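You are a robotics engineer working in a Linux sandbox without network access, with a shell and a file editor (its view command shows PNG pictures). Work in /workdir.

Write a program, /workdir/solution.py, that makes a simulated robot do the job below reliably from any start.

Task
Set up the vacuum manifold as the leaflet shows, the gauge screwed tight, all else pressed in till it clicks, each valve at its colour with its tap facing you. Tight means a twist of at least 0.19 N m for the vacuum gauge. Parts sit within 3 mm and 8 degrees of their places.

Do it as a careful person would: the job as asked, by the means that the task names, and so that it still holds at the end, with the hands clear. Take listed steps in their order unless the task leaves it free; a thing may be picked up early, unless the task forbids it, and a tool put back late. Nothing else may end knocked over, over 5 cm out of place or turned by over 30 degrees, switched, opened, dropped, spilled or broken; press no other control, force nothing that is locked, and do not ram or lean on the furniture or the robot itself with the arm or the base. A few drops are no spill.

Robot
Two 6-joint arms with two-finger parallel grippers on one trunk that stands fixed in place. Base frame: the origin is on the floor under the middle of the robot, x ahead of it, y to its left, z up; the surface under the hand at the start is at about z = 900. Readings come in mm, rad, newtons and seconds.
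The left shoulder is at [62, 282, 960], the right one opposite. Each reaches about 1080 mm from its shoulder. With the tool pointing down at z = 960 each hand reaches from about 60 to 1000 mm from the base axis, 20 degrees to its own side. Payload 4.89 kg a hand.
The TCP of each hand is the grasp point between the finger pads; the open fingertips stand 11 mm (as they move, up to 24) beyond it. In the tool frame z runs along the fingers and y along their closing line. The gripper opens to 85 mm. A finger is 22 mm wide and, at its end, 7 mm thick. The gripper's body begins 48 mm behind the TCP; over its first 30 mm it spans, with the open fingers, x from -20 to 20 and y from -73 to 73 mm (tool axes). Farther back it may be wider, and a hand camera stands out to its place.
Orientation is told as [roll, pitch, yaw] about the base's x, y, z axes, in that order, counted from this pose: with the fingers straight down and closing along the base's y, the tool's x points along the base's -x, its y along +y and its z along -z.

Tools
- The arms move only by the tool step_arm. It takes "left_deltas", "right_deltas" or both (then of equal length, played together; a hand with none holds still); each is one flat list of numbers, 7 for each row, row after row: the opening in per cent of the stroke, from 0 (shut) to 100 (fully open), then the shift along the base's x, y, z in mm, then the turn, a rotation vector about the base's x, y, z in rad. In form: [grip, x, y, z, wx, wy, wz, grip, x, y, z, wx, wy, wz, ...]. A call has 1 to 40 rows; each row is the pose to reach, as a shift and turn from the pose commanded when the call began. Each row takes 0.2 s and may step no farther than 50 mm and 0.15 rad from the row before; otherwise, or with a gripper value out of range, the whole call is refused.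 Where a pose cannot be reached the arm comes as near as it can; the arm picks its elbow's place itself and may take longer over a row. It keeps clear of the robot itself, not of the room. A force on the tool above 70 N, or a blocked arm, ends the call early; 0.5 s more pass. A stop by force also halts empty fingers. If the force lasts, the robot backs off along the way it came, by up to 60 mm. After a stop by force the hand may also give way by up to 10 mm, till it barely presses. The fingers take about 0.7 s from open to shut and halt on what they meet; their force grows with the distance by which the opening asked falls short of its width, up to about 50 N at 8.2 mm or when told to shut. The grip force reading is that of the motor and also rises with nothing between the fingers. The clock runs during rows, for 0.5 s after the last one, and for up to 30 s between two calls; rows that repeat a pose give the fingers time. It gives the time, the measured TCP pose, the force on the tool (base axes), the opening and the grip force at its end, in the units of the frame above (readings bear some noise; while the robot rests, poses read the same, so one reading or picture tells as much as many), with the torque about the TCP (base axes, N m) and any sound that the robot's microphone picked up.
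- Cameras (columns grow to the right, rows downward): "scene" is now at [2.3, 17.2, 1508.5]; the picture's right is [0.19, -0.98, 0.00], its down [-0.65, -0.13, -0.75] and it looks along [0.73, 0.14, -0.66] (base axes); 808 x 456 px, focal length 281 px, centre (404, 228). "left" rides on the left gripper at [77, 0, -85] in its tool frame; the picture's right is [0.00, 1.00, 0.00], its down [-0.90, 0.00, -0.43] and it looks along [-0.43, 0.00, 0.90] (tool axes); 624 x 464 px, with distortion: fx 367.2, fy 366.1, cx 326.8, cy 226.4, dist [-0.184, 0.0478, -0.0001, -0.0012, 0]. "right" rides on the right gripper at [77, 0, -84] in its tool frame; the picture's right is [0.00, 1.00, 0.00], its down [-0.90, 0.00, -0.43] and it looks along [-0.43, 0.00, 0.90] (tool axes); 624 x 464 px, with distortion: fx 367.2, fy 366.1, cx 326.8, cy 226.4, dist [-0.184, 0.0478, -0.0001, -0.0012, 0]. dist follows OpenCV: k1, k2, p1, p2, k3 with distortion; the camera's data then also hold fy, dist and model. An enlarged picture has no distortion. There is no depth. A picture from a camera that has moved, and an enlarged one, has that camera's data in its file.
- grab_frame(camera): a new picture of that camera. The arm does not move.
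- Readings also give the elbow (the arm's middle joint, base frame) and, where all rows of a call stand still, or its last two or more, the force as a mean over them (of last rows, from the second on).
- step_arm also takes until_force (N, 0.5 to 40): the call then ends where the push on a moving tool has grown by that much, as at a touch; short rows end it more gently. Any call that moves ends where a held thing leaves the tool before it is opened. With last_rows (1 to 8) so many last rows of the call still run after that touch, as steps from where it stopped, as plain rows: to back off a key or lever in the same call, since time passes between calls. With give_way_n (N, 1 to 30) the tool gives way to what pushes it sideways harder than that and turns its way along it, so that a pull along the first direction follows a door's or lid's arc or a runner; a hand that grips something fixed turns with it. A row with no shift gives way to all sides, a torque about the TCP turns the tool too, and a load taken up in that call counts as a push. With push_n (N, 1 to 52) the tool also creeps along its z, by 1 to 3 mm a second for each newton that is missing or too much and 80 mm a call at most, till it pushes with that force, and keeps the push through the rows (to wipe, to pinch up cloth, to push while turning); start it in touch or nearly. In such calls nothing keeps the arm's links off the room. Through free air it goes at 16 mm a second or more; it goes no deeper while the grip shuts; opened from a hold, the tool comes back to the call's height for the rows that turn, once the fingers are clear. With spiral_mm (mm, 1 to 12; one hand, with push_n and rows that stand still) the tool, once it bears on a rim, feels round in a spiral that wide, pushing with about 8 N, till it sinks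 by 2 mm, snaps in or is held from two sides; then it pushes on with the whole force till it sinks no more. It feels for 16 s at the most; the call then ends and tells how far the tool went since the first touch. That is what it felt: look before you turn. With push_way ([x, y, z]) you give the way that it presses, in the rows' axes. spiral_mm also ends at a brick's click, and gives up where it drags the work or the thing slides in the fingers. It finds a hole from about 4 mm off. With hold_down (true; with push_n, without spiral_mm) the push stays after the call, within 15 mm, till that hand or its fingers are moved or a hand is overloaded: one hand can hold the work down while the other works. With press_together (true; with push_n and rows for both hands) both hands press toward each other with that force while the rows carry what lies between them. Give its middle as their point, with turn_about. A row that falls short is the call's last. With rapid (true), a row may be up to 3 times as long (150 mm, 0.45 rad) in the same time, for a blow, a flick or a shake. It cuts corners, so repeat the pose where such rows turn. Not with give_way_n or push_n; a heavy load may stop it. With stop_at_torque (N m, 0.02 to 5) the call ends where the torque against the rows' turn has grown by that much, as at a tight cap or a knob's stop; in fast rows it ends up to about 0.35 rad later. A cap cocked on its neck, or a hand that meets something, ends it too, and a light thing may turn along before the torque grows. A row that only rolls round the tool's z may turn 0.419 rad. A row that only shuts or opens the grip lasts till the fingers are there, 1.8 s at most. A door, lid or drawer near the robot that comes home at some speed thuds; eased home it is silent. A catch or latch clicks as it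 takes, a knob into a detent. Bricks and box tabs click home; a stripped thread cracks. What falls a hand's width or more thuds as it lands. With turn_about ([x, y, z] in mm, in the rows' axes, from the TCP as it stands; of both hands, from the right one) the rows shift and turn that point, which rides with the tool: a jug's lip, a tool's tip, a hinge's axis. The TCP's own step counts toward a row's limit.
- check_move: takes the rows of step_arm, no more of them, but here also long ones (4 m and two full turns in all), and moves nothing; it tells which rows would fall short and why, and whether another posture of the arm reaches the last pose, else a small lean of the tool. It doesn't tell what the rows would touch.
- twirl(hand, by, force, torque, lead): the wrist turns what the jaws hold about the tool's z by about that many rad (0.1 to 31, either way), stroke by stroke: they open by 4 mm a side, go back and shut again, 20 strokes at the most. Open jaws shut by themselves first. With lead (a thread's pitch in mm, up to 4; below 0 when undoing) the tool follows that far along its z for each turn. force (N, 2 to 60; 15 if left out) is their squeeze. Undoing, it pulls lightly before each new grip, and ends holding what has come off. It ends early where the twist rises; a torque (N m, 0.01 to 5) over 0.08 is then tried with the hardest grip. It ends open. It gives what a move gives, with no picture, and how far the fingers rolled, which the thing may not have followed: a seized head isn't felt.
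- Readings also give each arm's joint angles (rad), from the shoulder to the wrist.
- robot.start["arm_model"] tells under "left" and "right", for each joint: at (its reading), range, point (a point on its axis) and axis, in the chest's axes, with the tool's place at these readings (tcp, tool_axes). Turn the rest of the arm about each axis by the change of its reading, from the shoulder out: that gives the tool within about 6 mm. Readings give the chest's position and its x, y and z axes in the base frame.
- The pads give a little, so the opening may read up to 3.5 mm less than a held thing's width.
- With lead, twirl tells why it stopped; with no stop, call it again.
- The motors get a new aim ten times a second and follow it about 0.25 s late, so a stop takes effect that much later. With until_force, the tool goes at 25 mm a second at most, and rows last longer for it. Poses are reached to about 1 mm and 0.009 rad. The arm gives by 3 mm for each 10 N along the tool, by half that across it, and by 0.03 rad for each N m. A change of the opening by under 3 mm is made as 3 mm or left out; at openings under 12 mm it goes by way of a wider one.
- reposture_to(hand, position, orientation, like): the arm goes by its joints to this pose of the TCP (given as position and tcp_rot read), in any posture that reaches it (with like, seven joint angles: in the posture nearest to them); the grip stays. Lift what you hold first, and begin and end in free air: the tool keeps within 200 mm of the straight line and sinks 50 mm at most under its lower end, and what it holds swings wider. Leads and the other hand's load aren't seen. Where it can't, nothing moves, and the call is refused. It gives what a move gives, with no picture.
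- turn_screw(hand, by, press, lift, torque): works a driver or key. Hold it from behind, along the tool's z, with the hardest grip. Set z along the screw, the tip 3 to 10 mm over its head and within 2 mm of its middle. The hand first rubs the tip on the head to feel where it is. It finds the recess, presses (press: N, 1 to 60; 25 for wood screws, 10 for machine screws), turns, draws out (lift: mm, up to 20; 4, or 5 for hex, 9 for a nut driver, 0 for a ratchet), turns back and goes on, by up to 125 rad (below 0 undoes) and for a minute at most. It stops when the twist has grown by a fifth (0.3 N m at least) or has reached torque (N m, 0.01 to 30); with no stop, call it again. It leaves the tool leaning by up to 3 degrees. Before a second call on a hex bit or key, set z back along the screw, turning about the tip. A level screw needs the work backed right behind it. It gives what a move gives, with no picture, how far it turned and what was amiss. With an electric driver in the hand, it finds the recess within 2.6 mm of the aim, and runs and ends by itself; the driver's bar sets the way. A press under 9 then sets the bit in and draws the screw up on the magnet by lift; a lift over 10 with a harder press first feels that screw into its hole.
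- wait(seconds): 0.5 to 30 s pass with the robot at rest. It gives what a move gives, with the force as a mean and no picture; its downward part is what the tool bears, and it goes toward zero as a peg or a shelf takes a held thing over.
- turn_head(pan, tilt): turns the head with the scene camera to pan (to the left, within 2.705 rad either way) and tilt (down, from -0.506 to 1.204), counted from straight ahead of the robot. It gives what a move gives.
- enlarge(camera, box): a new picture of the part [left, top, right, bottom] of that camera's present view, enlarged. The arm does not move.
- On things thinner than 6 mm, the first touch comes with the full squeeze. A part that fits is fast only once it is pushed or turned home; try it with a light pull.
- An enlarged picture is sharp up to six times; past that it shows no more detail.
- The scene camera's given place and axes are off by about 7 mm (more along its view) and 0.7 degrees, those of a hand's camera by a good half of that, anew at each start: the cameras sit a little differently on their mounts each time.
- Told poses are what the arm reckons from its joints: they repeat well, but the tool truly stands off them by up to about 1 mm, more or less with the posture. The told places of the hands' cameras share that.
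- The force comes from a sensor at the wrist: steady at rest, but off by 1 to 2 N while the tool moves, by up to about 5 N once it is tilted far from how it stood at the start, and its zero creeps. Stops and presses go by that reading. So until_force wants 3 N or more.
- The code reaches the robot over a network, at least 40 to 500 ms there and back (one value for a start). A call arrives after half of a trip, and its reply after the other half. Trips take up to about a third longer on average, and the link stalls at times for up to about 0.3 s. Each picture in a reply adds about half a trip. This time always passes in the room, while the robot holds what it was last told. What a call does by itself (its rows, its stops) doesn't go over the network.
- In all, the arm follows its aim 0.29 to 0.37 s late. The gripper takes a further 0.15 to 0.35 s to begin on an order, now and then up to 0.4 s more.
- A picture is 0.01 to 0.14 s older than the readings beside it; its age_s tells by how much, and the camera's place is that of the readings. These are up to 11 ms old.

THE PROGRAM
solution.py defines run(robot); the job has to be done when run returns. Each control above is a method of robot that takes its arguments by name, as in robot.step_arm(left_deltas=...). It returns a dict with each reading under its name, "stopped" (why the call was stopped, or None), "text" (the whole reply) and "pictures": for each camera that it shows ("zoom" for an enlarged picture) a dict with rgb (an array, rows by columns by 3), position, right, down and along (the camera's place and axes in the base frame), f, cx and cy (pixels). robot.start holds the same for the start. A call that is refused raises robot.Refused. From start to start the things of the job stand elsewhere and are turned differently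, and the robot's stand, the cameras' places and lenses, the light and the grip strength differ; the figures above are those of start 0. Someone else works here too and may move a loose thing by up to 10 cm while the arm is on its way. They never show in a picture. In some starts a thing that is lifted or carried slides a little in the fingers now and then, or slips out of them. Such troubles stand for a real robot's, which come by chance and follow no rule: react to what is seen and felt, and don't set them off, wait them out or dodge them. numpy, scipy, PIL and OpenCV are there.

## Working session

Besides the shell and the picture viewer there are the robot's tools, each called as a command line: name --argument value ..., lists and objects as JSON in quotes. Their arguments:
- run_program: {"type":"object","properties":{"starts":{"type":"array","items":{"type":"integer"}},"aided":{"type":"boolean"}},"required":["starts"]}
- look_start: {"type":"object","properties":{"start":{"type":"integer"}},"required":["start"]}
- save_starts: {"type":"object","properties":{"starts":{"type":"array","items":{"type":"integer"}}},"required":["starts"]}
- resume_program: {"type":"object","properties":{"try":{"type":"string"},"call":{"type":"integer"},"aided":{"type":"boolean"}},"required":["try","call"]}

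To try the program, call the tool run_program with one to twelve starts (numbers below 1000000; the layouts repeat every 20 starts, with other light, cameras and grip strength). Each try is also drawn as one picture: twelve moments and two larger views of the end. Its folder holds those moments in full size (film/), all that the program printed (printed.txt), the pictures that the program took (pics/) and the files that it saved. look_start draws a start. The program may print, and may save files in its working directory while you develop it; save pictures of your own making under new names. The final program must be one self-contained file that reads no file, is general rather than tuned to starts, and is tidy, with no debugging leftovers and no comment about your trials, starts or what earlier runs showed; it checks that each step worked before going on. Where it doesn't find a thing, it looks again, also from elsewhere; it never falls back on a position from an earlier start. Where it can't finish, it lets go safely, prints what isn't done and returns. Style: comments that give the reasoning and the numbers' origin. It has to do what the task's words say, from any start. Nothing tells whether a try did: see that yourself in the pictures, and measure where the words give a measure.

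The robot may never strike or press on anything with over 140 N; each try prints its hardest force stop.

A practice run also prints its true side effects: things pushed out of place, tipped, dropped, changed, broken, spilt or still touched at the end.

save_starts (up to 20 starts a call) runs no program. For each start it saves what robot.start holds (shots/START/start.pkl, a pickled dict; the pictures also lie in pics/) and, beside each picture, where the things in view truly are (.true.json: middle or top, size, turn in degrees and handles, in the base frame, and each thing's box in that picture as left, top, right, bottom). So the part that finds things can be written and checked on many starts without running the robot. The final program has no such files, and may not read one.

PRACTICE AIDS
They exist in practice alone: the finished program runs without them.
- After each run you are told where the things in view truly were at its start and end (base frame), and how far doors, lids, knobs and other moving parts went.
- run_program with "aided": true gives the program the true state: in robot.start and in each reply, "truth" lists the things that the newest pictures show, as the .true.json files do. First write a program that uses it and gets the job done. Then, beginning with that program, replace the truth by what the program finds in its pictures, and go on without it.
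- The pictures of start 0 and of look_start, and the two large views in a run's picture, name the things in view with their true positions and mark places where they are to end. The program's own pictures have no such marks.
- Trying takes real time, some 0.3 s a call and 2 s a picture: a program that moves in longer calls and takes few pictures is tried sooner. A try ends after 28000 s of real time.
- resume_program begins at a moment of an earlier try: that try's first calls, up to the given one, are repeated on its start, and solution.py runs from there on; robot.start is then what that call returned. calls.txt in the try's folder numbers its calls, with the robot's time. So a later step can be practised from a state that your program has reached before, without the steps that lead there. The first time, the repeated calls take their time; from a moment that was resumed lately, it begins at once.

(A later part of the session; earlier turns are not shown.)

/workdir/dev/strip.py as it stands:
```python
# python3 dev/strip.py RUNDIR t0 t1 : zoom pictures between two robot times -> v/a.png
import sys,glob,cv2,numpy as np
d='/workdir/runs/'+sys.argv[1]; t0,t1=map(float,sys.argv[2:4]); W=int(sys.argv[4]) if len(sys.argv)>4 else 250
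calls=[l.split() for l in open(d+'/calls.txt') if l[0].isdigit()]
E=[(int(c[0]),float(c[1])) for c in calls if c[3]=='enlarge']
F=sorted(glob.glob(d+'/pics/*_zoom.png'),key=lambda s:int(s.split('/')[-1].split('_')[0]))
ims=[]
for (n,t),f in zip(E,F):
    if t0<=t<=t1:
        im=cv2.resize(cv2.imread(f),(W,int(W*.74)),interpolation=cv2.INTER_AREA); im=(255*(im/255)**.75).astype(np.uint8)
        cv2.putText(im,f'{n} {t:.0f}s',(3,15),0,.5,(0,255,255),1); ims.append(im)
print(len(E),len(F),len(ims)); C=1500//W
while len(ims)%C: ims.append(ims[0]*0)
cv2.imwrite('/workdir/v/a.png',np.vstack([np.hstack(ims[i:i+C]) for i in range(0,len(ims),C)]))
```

run_program --starts '[106,107,108,109,110,111,112,113,114,115,116,117]'

```text
start 106: the program ran to its end; ended at 1054 s after 585 calls; force stops 0; side effects: none; picture: runs/045_start106/film.png
truly, at the start (base frame, mm): vacuum gauge middle [707.0, -298.0, 950.0], turned -90.0 degrees; luer stopper middle [580.0, 365.0, 911.0], turned -143.0 degrees; luer stopper middle [831.0, 325.0, 911.0], turned -14.0 degrees; red luer valve middle [778.0, 387.0, 912.0], turned 175.0 degrees; yellow luer valve middle [632.0, 466.0, 916.0], turned -64.0 degrees; green luer valve middle [759.0, 452.0, 912.0], turned 112.0 degrees; blue luer valve middle [624.0, 299.0, 912.0], turned 148.0 degrees; binding column middle [672.0, -190.0, 942.0], turned -90.0 degrees; binding column middle [672.0, -240.0, 942.0], turned -90.0 degrees; binding column middle [742.0, -190.0, 942.0], turned -90.0 degrees; binding column middle [742.0, -240.0, 942.0], turned -90.0 degrees; valve holder middle [707.0, 360.0, 912.0], turned -90.0 degrees; column holder middle [707.0, -240.0, 921.0], turned -90.0 degrees; vacuum manifold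 middle [657.0, 58.0, 934.0], turned -90.0 degrees
truly, at the end (base frame, mm): vacuum gauge middle [660.0, -54.0, 977.0], turned -91.0 degrees; luer stopper middle [661.0, 115.0, 969.0], turned -87.0 degrees; luer stopper middle [660.0, -5.0, 969.0], turned -77.0 degrees; red luer valve middle [657.0, 195.0, 976.0], turned -90.0 degrees; yellow luer valve middle [657.0, 155.0, 975.0], turned -89.0 degrees; green luer valve middle [656.0, 75.0, 975.0], turned -88.0 degrees; blue luer valve middle [656.0, 34.0, 975.0], turned -87.0 degrees; binding column middle [661.0, 195.0, 1022.0], turned -88.0 degrees; binding column middle [660.0, 35.0, 1022.0], turned -90.0 degrees; binding column middle [661.0, 75.0, 1022.0], turned -74.0 degrees; binding column middle [661.0, 155.0, 1022.0], turned -120.0 degrees; valve holder middle [707.0, 360.0, 912.0], turned -90.0 degrees
truly, parts that move: rear unit fourth drawer slides from 0 (shut) to 300 (open) mm: 0 at the start, 0 to 0 on the way, 0 at the end; film box flap turns from 0 (shut) to 120 (open) degrees: 16 at the start, 16 to 16 on the way, 16 at the end
With the valve in port 4: the right arm was stopped: stopped in row 5 (right hand): the held thing left the tool; the commanded pose is now the measured one.

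start 107: the program ran to its end; ended at 940 s after 493 calls; force stops 0; side effects: none; picture: runs/045_start107/film.png
truly, at the start (base frame, mm): vacuum gauge middle [657.0, -298.0, 950.0], turned -90.0 degrees; luer stopper middle [567.0, 298.0, 911.0], turned 95.0 degrees; luer stopper middle [776.0, 322.0, 911.0], turned 49.0 degrees; red luer valve middle [687.0, 266.0, 912.0], turned -69.0 degrees; yellow luer valve middle [632.0, 452.0, 912.0], turned -57.0 degrees; green luer valve middle [734.0, 413.0, 912.0], turned 149.0 degrees; blue luer valve middle [617.0, 360.0, 931.0], turned -90.0 degrees; binding column middle [622.0, -190.0, 942.0], turned -90.0 degrees; binding column middle [622.0, -240.0, 942.0], turned -90.0 degrees; binding column middle [692.0, -190.0, 942.0], turned -90.0 degrees; binding column middle [692.0, -240.0, 942.0], turned -90.0 degrees; valve holder middle [657.0, 360.0, 912.0], turned -90.0 degrees; vacuum manifold middle [607.0, 58.0, 934.0], turned -90.0 degrees; column holder middle [657.0, -240.0, 921.0], turned -90.0 degrees; manifold tray middle [657.0, 60.0, 906.0], turned -90.0 degrees
truly, at the end (base frame, mm): vacuum gauge middle [611.0, -54.0, 977.0], turned -90.0 degrees; luer stopper middle [612.0, 115.0, 969.0], turned -123.0 degrees; luer stopper middle [611.0, -5.0, 969.0], turned 125.0 degrees; red luer valve middle [608.0, 195.0, 975.0], turned -90.0 degrees; yellow luer valve middle [608.0, 155.0, 975.0], turned -92.0 degrees; green luer valve middle [607.0, 75.0, 976.0], turned -91.0 degrees; blue luer valve middle [607.0, 35.0, 975.0], turned -90.0 degrees; binding column middle [613.0, 195.0, 1022.0], turned -92.0 degrees; binding column middle [612.0, 35.0, 1022.0], turned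 -91.0 degrees; binding column middle [612.0, 75.0, 1022.0], turned -91.0 degrees; binding column middle [612.0, 155.0, 1022.0], turned -61.0 degrees; valve holder middle [657.0, 360.0, 912.0], turned -90.0 degrees

start 108: the program ran to its end; ended at 1435 s after 692 calls; force stops 0; side effects: none; picture: runs/045_start108/film.png
truly, at the start (base frame, mm): vacuum gauge middle [807.0, -248.0, 950.0], turned -90.0 degrees; luer stopper middle [857.0, 87.0, 911.0], turned -112.0 degrees; luer stopper middle [786.0, 504.0, 911.0], turned 64.0 degrees; red luer valve middle [835.0, 305.0, 912.0], turned -52.0 degrees; yellow luer valve middle [695.0, 453.0, 912.0], turned -91.0 degrees; green luer valve middle [880.0, 438.0, 912.0], turned 177.0 degrees; blue luer valve middle [729.0, 300.0, 912.0], turned 33.0 degrees; binding column middle [772.0, -140.0, 942.0], turned -90.0 degrees; binding column middle [772.0, -190.0, 942.0], turned -90.0 degrees; binding column middle [842.0, -140.0, 942.0], turned -90.0 degrees; binding column middle [842.0, -190.0, 942.0], turned -90.0 degrees
truly, at the end (base frame, mm): vacuum gauge middle [761.0, -4.0, 977.0], turned -90.0 degrees; luer stopper middle [761.0, 165.0, 969.0], turned 132.0 degrees; luer stopper middle [761.0, 45.0, 969.0], turned 77.0 degrees; red luer valve middle [757.0, 245.0, 976.0], turned -90.0 degrees; yellow luer valve middle [757.0, 205.0, 976.0], turned -89.0 degrees; green luer valve middle [757.0, 125.0, 975.0], turned -90.0 degrees; blue luer valve middle [757.0, 85.0, 975.0], turned -87.0 degrees; binding column middle [761.0, 245.0, 1022.0], turned -91.0 degrees; binding column middle [761.0, 85.0, 1022.0], turned -90.0 degrees; binding column middle [761.0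, 125.0, 1022.0], turned -90.0 degrees; binding column middle [761.0, 205.0, 1022.0], turned -45.0 degrees
truly, parts that move: rear unit fourth drawer slides from 0 (shut) to 300 (open) mm: 0 at the start, 0 to 0 on the way, 0 at the end; film box flap turns from 0 (shut) to 120 (open) degrees: 16 at the start, 16 to 16 on the way, 16 at the end
With the stopper in port 3: the fingers didn't shut on the stopper as they should.
With the stopper in port 3: the stopper isn't where it was.

start 109: the program ran to its end; ended at 1008 s after 540 calls; force stops 0; side effects: none; picture: runs/045_start109/film.png
truly, at the start (base frame, mm): vacuum gauge middle [707.0, -298.0, 950.0], turned -90.0 degrees; luer stopper middle [765.0, 44.0, 911.0], turned 148.0 degrees; luer stopper middle [591.0, 287.0, 911.0], turned -165.0 degrees; red luer valve middle [782.0, 320.0, 912.0], turned 155.0 degrees; yellow luer valve middle [644.0, 446.0, 912.0], turned 155.0 degrees; green luer valve middle [798.0, 382.0, 912.0], turned 78.0 degrees; blue luer valve middle [684.0, 259.0, 912.0], turned 173.0 degrees; binding column middle [672.0, -190.0, 942.0], turned -90.0 degrees; binding column middle [672.0, -240.0, 942.0], turned -90.0 degrees; binding column middle [742.0, -190.0, 942.0], turned -90.0 degrees; binding column middle [742.0, -240.0, 942.0], turned -90.0 degrees; valve holder middle [707.0, 360.0, 912.0], turned -90.0 degrees; column holder middle [707.0, -240.0, 921.0], turned -90.0 degrees; vacuum manifold middle [657.0, 58.0, 934.0], turned -90.0 degrees
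truly, at the end (base frame, mm): vacuum gauge middle [661.0, -54.0, 977.0], turned -90.0 degrees; luer stopper middle [661.0, 115.0, 969.0], turned -73.0 degrees; luer stopper middle [661.0, -5.0, 969.0], turned -93.0 degrees; red luer valve middle [657.0, 195.0, 975.0], turned -88.0 degrees; yellow luer valve middle [657.0, 155.0, 975.0], turned -87.0 degrees; green luer valve middle [657.0, 75.0, 975.0], turned -88.0 degrees; blue luer valve middle [656.0, 35.0, 975.0], turned -90.0 degrees; binding column middle [661.0, 195.0, 1022.0], turned -89.0 degrees; binding column middle [661.0, 35.0, 1022.0], turned -89.0 degrees; binding column middle [661.0, 155.0, 1022.0], turned -118.0 degrees; binding column middle [661.0, 75.0, 1022.0], turned -90.0 degrees; valve holder middle [707.0, 360.0, 912.0], turned -90.0 degrees
truly, parts that move: rear unit fourth drawer slides from 0 (shut) to 300 (open) mm: 0 at the start, 0 to 0 on the way, 0 at the end; film box flap turns from 0 (shut) to 120 (open) degrees: 16 at the start, 16 to 16 on the way, 16 at the end

start 110: the program ran to its end; ended at 1372 s after 689 calls; force stops 0; side effects: none; picture: runs/045_start110/film.png
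truly, at the start (base frame, mm): vacuum gauge middle [757.0, -298.0, 950.0], turned -90.0 degrees; luer stopper middle [628.0, 366.0, 911.0], turned -59.0 degrees; luer stopper middle [717.0, 264.0, 911.0], turned -126.0 degrees; red luer valve middle [871.0, 376.0, 912.0], turned 14.0 degrees; yellow luer valve middle [750.0, 466.0, 916.0], turned -139.0 degrees; green luer valve middle [849.0, 463.0, 914.0], turned -136.0 degrees; blue luer valve middle [686.0, 389.0, 917.0], turned 175.0 degrees; binding column middle [722.0, -190.0, 942.0], turned -90.0 degrees; binding column middle [722.0, -240.0, 942.0], turned -90.0 degrees; binding column middle [792.0, -190.0, 942.0], turned -90.0 degrees; binding column middle [792.0, -240.0, 942.0], turned -90.0 degrees; valve holder middle [757.0, 360.0, 912.0], turned -90.0 degrees; vacuum manifold middle [707.0, 58.0, 934.0], turned -90.0 degrees
truly, at the end (base frame, mm): vacuum gauge middle [711.0, -54.0, 977.0], turned -90.0 degrees; luer stopper middle [711.0, 115.0, 969.0], turned -82.0 degrees; luer stopper middle [711.0, -5.0, 969.0], turned -12.0 degrees; red luer valve middle [707.0, 195.0, 975.0], turned -90.0 degrees; yellow luer valve middle [707.0, 155.0, 976.0], turned -90.0 degrees; green luer valve middle [707.0, 75.0, 975.0], turned -88.0 degrees; blue luer valve middle [707.0, 35.0, 975.0], turned -90.0 degrees; binding column middle [711.0, 195.0, 1022.0], turned -93.0 degrees; binding column middle [711.0, 35.0, 1022.0], turned -90.0 degrees; binding column middle [711.0, 75.0, 1022.0], turned -102.0 degrees; binding column middle [711.0, 155.0, 1022.0], turned -61.0 degrees
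truly, parts that move: rear unit fourth drawer slides from 0 (shut) to 300 (open) mm: 0 at the start, 0 to 0 on the way, 0 at the end; film box flap turns from 0 (shut) to 120 (open) degrees: 16 at the start, 16 to 16 on the way, 16 at the end
With the stopper in port 6: the right arm was stopped: stopped in row 5 (right hand): the held thing left the tool; the commanded pose is now the measured one.
With the stopper in port 6: the stopper isn't where it was.

start 111: the program ran to its end; ended at 884 s after 499 calls; force stops 0; side effects: none; picture: runs/045_start111/film.png
truly, at the start (base frame, mm): vacuum gauge middle [757.0, -298.0, 950.0], turned -90.0 degrees; luer stopper middle [844.0, 402.0, 911.0], turned 49.0 degrees; luer stopper middle [798.0, 517.0, 907.0], turned 27.0 degrees; red luer valve middle [868.0, 313.0, 912.0], turned -149.0 degrees; yellow luer valve middle [717.0, 415.0, 931.0], turned -90.0 degrees; green luer valve middle [787.0, 415.0, 931.0], turned -90.0 degrees; blue luer valve middle [717.0, 360.0, 931.0], turned -90.0 degrees; binding column middle [722.0, -190.0, 942.0], turned -90.0 degrees; binding column middle [722.0, -240.0, 942.0], turned -90.0 degrees; binding column middle [792.0, -190.0, 942.0], turned -90.0 degrees; binding column middle [792.0, -240.0, 942.0], turned -90.0 degrees; vacuum manifold middle [707.0, 58.0, 934.0], turned -90.0 degrees
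truly, at the end (base frame, mm): vacuum gauge middle [709.0, -55.0, 977.0], turned -90.0 degrees; luer stopper middle [710.0, -6.0, 969.0], turned -95.0 degrees; luer stopper middle [711.0, 114.0, 969.0], turned -11.0 degrees; red luer valve middle [707.0, 194.0, 975.0], turned -88.0 degrees; yellow luer valve middle [706.0, 154.0, 975.0], turned -91.0 degrees; green luer valve middle [706.0, 74.0, 975.0], turned -90.0 degrees; blue luer valve middle [705.0, 34.0, 976.0], turned -91.0 degrees; binding column middle [711.0, 194.0, 1022.0], turned -92.0 degrees; binding column middle [710.0, 34.0, 1022.0], turned -91.0 degrees; binding column middle [710.0, 74.0, 1022.0], turned -102.0 degrees; binding column middle [711.0, 154.0, 1022.0], turned -61.0 degrees
truly, parts that move: rear unit fourth drawer slides from 0 (shut) to 300 (open) mm: 0 at the start, 0 to 0 on the way, 0 at the end; film box flap turns from 0 (shut) to 120 (open) degrees: 16 at the start, 16 to 16 on the way, 16 at the end
With the stopper in port 3: the right arm was stopped: stopped in row 7 (right hand): the held thing left the tool; the commanded pose is now the measured one.

start 112: the program ran to its end; ended at 1130 s after 590 calls; force stops 0; side effects: none; picture: runs/045_start112/film.png
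truly, at the start (base frame, mm): vacuum gauge middle [757.0, -298.0, 950.0], turned -90.0 degrees; luer stopper middle [866.0, 23.0, 911.0], turned 68.0 degrees; luer stopper middle [644.0, 365.0, 911.0], turned 13.0 degrees; red luer valve middle [879.0, 334.0, 912.0], turned -93.0 degrees; yellow luer valve middle [731.0, 467.0, 916.0], turned -93.0 degrees; green luer valve middle [876.0, 453.0, 912.0], turned 131.0 degrees; blue luer valve middle [717.0, 360.0, 931.0], turned -90.0 degrees; binding column middle [722.0, -190.0, 942.0], turned -90.0 degrees; binding column middle [722.0, -240.0, 942.0], turned -90.0 degrees; binding column middle [792.0, -190.0, 942.0], turned -90.0 degrees; binding column middle [792.0, -240.0, 942.0], turned -90.0 degrees; vacuum manifold middle [707.0, 58.0, 934.0], turned -90.0 degrees; valve holder middle [757.0, 360.0, 912.0], turned -90.0 degrees; column holder middle [757.0, -240.0, 921.0], turned -90.0 degrees
truly, at the end (base frame, mm): vacuum gauge middle [710.0, -54.0, 977.0], turned -90.0 degrees; luer stopper middle [711.0, -5.0, 969.0], turned -151.0 degrees; luer stopper middle [711.0, 115.0, 969.0], turned -129.0 degrees; red luer valve middle [707.0, 195.0, 975.0], turned -89.0 degrees; yellow luer valve middle [707.0, 155.0, 975.0], turned -91.0 degrees; green luer valve middle [706.0, 75.0, 976.0], turned -87.0 degrees; blue luer valve middle [706.0, 35.0, 975.0], turned -89.0 degrees; binding column middle [711.0, 195.0, 1022.0], turned -92.0 degrees; binding column middle [711.0, 35.0, 1022.0], turned -90.0 degrees; binding column middle [711.0, 75.0, 1022.0], turned -90.0 degrees; binding column middle [711.0, 155.0, 1022.0], turned -61.0 degrees
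truly, parts that move: rear unit fourth drawer slides from 0 (shut) to 300 (open) mm: 0 at the start, 0 to 0 on the way, 0 at the end; film box flap turns from 0 (shut) to 120 (open) degrees: 16 at the start, 16 to 16 on the way, 16 at the end
With the stopper in port 6: the right arm was stopped: stopped in row 6 (right hand): the held thing left the tool; the commanded pose is now the measured one.

start 113: the program ran to its end; ended at 981 s after 534 calls; force stops 0; side effects: none; picture: runs/045_start113/film.png
truly, at the start (base frame, mm): vacuum gauge middle [857.0, -248.0, 950.0], turned -90.0 degrees; luer stopper middle [969.0, 200.0, 911.0], turned -9.0 degrees; luer stopper middle [737.0, 435.0, 911.0], turned 53.0 degrees; red luer valve middle [982.0, 395.0, 912.0], turned 134.0 degrees; yellow luer valve middle [831.0, 511.0, 915.0], turned -63.0 degrees; green luer valve middle [884.0, 562.0, 908.0], turned 91.0 degrees; blue luer valve middle [817.0, 410.0, 931.0], turned -90.0 degrees; binding column middle [822.0, -140.0, 942.0], turned -90.0 degrees; binding column middle [822.0, -190.0, 942.0], turned -90.0 degrees; binding column middle [892.0, -140.0, 942.0], turned -90.0 degrees; binding column middle [892.0, -190.0, 942.0], turned -90.0 degrees; valve holder middle [857.0, 410.0, 912.0], turned -90.0 degrees; vacuum manifold middle [807.0, 108.0, 934.0], turned -90.0 degrees
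truly, at the end (base frame, mm): vacuum gauge middle [811.0, -5.0, 977.0], turned -90.0 degrees; luer stopper middle [811.0, 44.0, 969.0], turned -76.0 degrees; luer stopper middle [811.0, 164.0, 969.0], turned -77.0 degrees; red luer valve middle [807.0, 244.0, 975.0], turned -91.0 degrees; yellow luer valve middle [807.0, 204.0, 976.0], turned -90.0 degrees; green luer valve middle [807.0, 124.0, 975.0], turned -90.0 degrees; blue luer valve middle [807.0, 84.0, 976.0], turned -90.0 degrees; binding column middle [812.0, 244.0, 1022.0], turned -44.0 degrees; binding column middle [811.0, 84.0, 1022.0], turned -90.0 degrees; binding column middle [811.0, 204.0, 1022.0], turned -75.0 degrees; binding column middle [811.0, 124.0, 1022.0], turned -105.0 degrees
truly, parts that move: rear unit fourth drawer slides from 0 (shut) to 300 (open) mm: 0 at the start, 0 to 0 on the way, 0 at the end; film box flap turns from 0 (shut) to 120 (open) degrees: 16 at the start, 16 to 16 on the way, 16 at the end

start 114: the program ran to its end; ended at 1266 s after 563 calls; force stops 0; side effects: none; picture: runs/045_start114/film.png
truly, at the start (base frame, mm): vacuum gauge middle [757.0, -298.0, 950.0], turned -90.0 degrees; luer stopper middle [837.0, 273.0, 911.0], turned -151.0 degrees; luer stopper middle [679.0, 434.0, 911.0], turned -5.0 degrees; red luer valve middle [885.0, 362.0, 912.0], turned -127.0 degrees; yellow luer valve middle [715.0, 467.0, 916.0], turned -104.0 degrees; green luer valve middle [870.0, 461.0, 912.0], turned 86.0 degrees; blue luer valve middle [717.0, 360.0, 931.0], turned -90.0 degrees; binding column middle [722.0, -190.0, 942.0], turned -90.0 degrees; binding column middle [722.0, -240.0, 942.0], turned -90.0 degrees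; binding column middle [792.0, -190.0, 942.0], turned -90.0 degrees; binding column middle [792.0, -240.0, 942.0], turned -90.0 degrees; vacuum manifold middle [707.0, 58.0, 934.0], turned -90.0 degrees; valve holder middle [757.0, 360.0, 912.0], turned -90.0 degrees
truly, at the end (base frame, mm): vacuum gauge middle [711.0, -54.0, 977.0], turned -90.0 degrees; luer stopper middle [711.0, -5.0, 969.0], turned -76.0 degrees; luer stopper middle [711.0, 115.0, 969.0], turned 90.0 degrees; red luer valve middle [707.0, 195.0, 975.0], turned -89.0 degrees; yellow luer valve middle [707.0, 155.0, 975.0], turned -90.0 degrees; green luer valve middle [707.0, 75.0, 975.0], turned -90.0 degrees; blue luer valve middle [707.0, 35.0, 975.0], turned -90.0 degrees; binding column middle [712.0, 195.0, 1022.0], turned -75.0 degrees; binding column middle [711.0, 35.0, 1022.0], turned -90.0 degrees; binding column middle [711.0, 75.0, 1022.0], turned -90.0 degrees; binding column middle [712.0, 155.0, 1022.0], turned -30.0 degrees
truly, parts that move: rear unit fourth drawer slides from 0 (shut) to 300 (open) mm: 0 at the start, 0 to 0 on the way, 0 at the end
With the stopper in port 3: the stopper isn't where it was.

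start 115: the program ran to its end; ended at 1285 s after 560 calls; force stops 1, the hardest at 70 N; side effects: none; picture: runs/045_start115/film.png
truly, at the start (base frame, mm): vacuum gauge middle [807.0, -248.0, 950.0], turned -90.0 degrees; luer stopper middle [902.0, 378.0, 911.0], turned 97.0 degrees; luer stopper middle [839.0, 148.0, 911.0], turned -30.0 degrees; red luer valve middle [903.0, 426.0, 912.0], turned -108.0 degrees; yellow luer valve middle [706.0, 461.0, 912.0], turned -146.0 degrees; green luer valve middle [891.0, 475.0, 912.0], turned -155.0 degrees; blue luer valve middle [730.0, 383.0, 912.0], turned -80.0 degrees; binding column middle [772.0, -140.0, 942.0], turned -90.0 degrees; binding column middle [772.0, -190.0, 942.0], turned -90.0 degrees; binding column middle [842.0, -140.0, 942.0], turned -90.0 degrees; binding column middle [842.0, -190.0, 942.0], turned -90.0 degrees; vacuum manifold middle [757.0, 108.0, 934.0], turned -90.0 degrees; manifold tray middle [807.0, 110.0, 906.0], turned -90.0 degrees; valve holder middle [807.0, 410.0, 912.0], turned -90.0 degrees
truly, at the end (base frame, mm): vacuum gauge middle [762.0, -4.0, 977.0], turned -90.0 degrees; luer stopper middle [762.0, 45.0, 969.0], turned -76.0 degrees; luer stopper middle [762.0, 165.0, 969.0], turned -93.0 degrees; red luer valve middle [757.0, 245.0, 976.0], turned -89.0 degrees; yellow luer valve middle [757.0, 205.0, 976.0], turned -89.0 degrees; green luer valve middle [757.0, 125.0, 975.0], turned -89.0 degrees; blue luer valve middle [757.0, 85.0, 976.0], turned -88.0 degrees; binding column middle [762.0, 245.0, 1022.0], turned -60.0 degrees; binding column middle [762.0, 85.0, 1022.0], turned -91.0 degrees; binding column middle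 [762.0, 125.0, 1022.0], turned -90.0 degrees; binding column middle [762.0, 205.0, 1022.0], turned -61.0 degrees
truly, parts that move: rear unit fourth drawer slides from 0 (shut) to 300 (open) mm: 0 at the start, 0 to 0 on the way, 0 at the end; film box flap turns from 0 (shut) to 120 (open) degrees: 16 at the start, 16 to 16 on the way, 16 at the end

start 116: the program ran to its end; ended at 1068 s after 555 calls; force stops 0; side effects: none; picture: runs/045_start116/film.png
truly, at the start (base frame, mm): vacuum gauge middle [707.0, -298.0, 950.0], turned -90.0 degrees; luer stopper middle [708.0, 277.0, 911.0], turned -149.0 degrees; luer stopper middle [633.0, 300.0, 911.0], turned -102.0 degrees; red luer valve middle [775.0, 298.0, 916.0], turned 47.0 degrees; yellow luer valve middle [694.0, 452.0, 912.0], turned -102.0 degrees; green luer valve middle [788.0, 420.0, 912.0], turned 98.0 degrees; blue luer valve middle [620.0, 369.0, 912.0], turned -106.0 degrees; binding column middle [672.0, -190.0, 942.0], turned -90.0 degrees; binding column middle [672.0, -240.0, 942.0], turned -90.0 degrees; binding column middle [742.0, -190.0, 942.0], turned -90.0 degrees; binding column middle [742.0, -240.0, 942.0], turned -90.0 degrees; vacuum manifold middle [657.0, 58.0, 934.0], turned -90.0 degrees; column holder middle [707.0, -240.0, 921.0], turned -90.0 degrees
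truly, at the end (base frame, mm): vacuum gauge middle [660.0, -54.0, 977.0], turned -90.0 degrees; luer stopper middle [660.0, -5.0, 969.0], turned -87.0 degrees; luer stopper middle [660.0, 115.0, 969.0], turned -60.0 degrees; red luer valve middle [656.0, 194.0, 975.0], turned -87.0 degrees; yellow luer valve middle [656.0, 155.0, 975.0], turned -90.0 degrees; green luer valve middle [656.0, 74.0, 975.0], turned -87.0 degrees; blue luer valve middle [656.0, 35.0, 975.0], turned -89.0 degrees; binding column middle [660.0, 195.0, 1022.0], turned -91.0 degrees; binding column middle [660.0, 35.0, 1022.0], turned -90.0 degrees; binding column middle [660.0, 155.0, 1022.0], turned -61.0 degrees; binding column middle [660.0, 75.0, 1022.0], turned -90.0 degrees; leaflet middle [648.0, 764.0, 1033.0], turned -77.0 degrees; valve holder middle [707.0, 360.0, 912.0], turned -90.0 degrees
truly, parts that move: rear unit fourth drawer slides from 0 (shut) to 300 (open) mm: 0 at the start, 0 to 0 on the way, 0 at the end; film box flap turns from 0 (shut) to 120 (open) degrees: 16 at the start, 16 to 16 on the way, 16 at the end

start 117: the program ran to its end; ended at 1104 s after 563 calls; force stops 0; side effects: none; picture: runs/045_start117/film.png
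truly, at the start (base frame, mm): vacuum gauge middle [657.0, -298.0, 950.0], turned -90.0 degrees; luer stopper middle [790.0, 158.0, 911.0], turned 146.0 degrees; luer stopper middle [714.0, 232.0, 911.0], turned 133.0 degrees; red luer valve middle [766.0, 305.0, 912.0], turned -80.0 degrees; yellow luer valve middle [653.0, 456.0, 912.0], turned 147.0 degrees; green luer valve middle [750.0, 456.0, 912.0], turned -159.0 degrees; blue luer valve middle [580.0, 349.0, 912.0], turned -77.0 degrees; binding column middle [622.0, -190.0, 942.0], turned -90.0 degrees; binding column middle [622.0, -240.0, 942.0], turned -90.0 degrees; binding column middle [692.0, -190.0, 942.0], turned -90.0 degrees; binding column middle [692.0, -240.0, 942.0], turned -90.0 degrees; vacuum manifold middle [607.0, 58.0, 934.0], turned -90.0 degrees; manifold tray middle [657.0, 60.0, 906.0], turned -90.0 degrees; valve holder middle [657.0, 360.0, 912.0], turned -90.0 degrees
truly, at the end (base frame, mm): vacuum gauge middle [611.0, -54.0, 977.0], turned -90.0 degrees; luer stopper middle [611.0, -5.0, 969.0], turned -87.0 degrees; luer stopper middle [611.0, 115.0, 969.0], turned -90.0 degrees; red luer valve middle [607.0, 195.0, 975.0], turned -89.0 degrees; yellow luer valve middle [607.0, 155.0, 976.0], turned -88.0 degrees; green luer valve middle [607.0, 75.0, 976.0], turned -89.0 degrees; blue luer valve middle [606.0, 35.0, 976.0], turned -87.0 degrees; binding column middle [611.0, 195.0, 1022.0], turned -93.0 degrees; binding column middle [611.0, 35.0, 1022.0], turned -91.0 degrees; binding column middle [611.0, 75.0, 1022.0], turned -91.0 degrees; binding column middle [611.0, 155.0, 1022.0], turned -60.0 degrees; valve holder middle [657.0, 360.0, 912.0], turned -90.0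 degrees; leaflet middle [634.0, 730.0, 1033.0], turned -74.0 degrees
```

```bash
cd /workdir; cmp solution.py dev/final_v3.py && cmp solution.py runs/045_start117/solution.py && echo same; grep -n -i "pickle\|truth\|open(\|start [0-9]\|trial\b\|debug\|earlier run" solution.py; grep -i "stop" runs/045_start115/calls.txt | head -3; cat runs/045_start*/printed.txt | grep -i "tight\|Not done" | wc -l; python3 dev/strip.py 045_start110 1355 1400 500
```

```text
same
0
172 172 2
```

View /workdir/runs/045_start110/film.png

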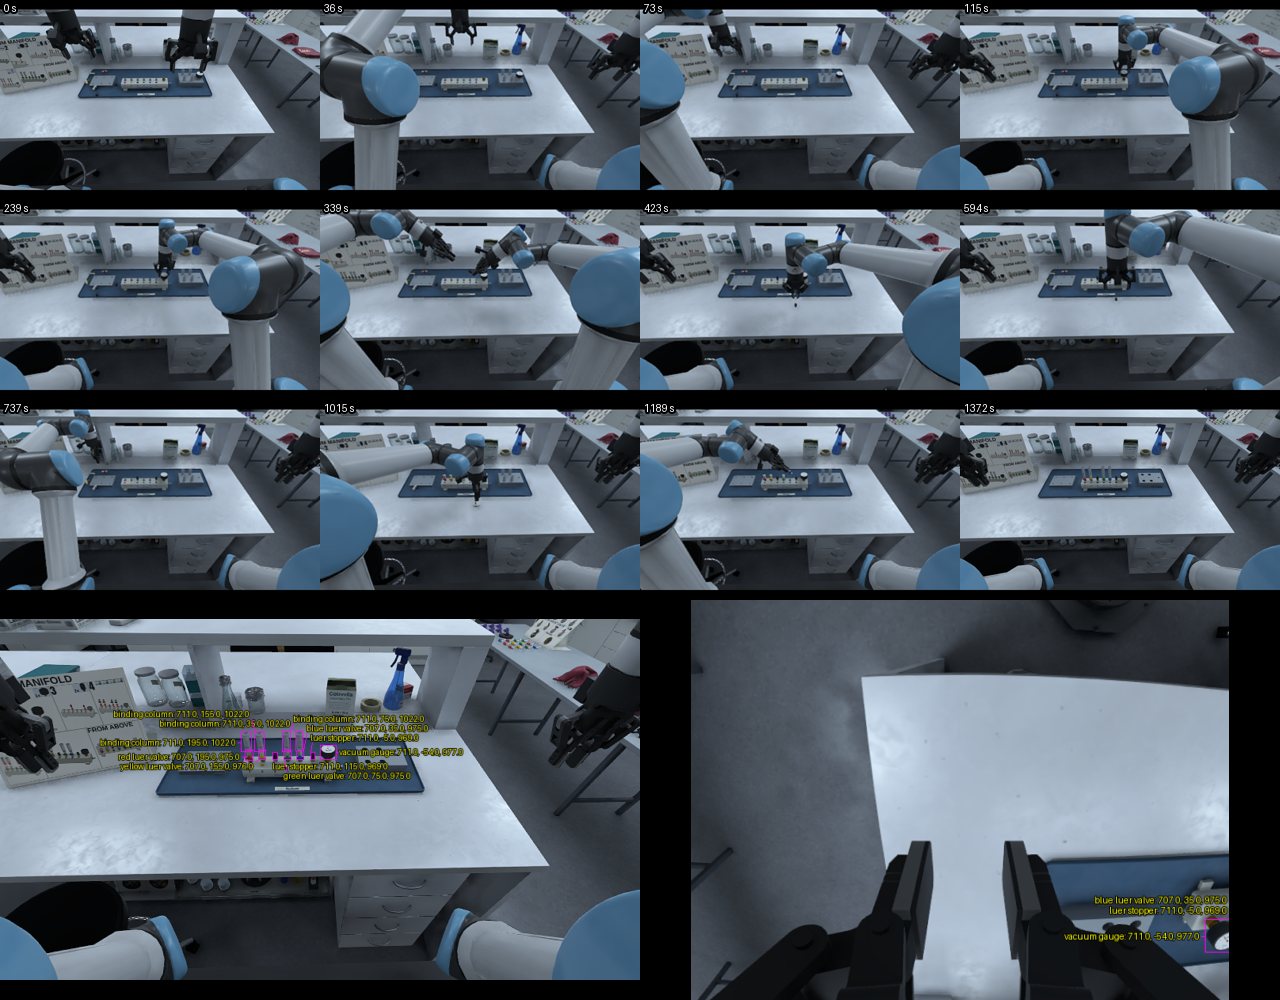

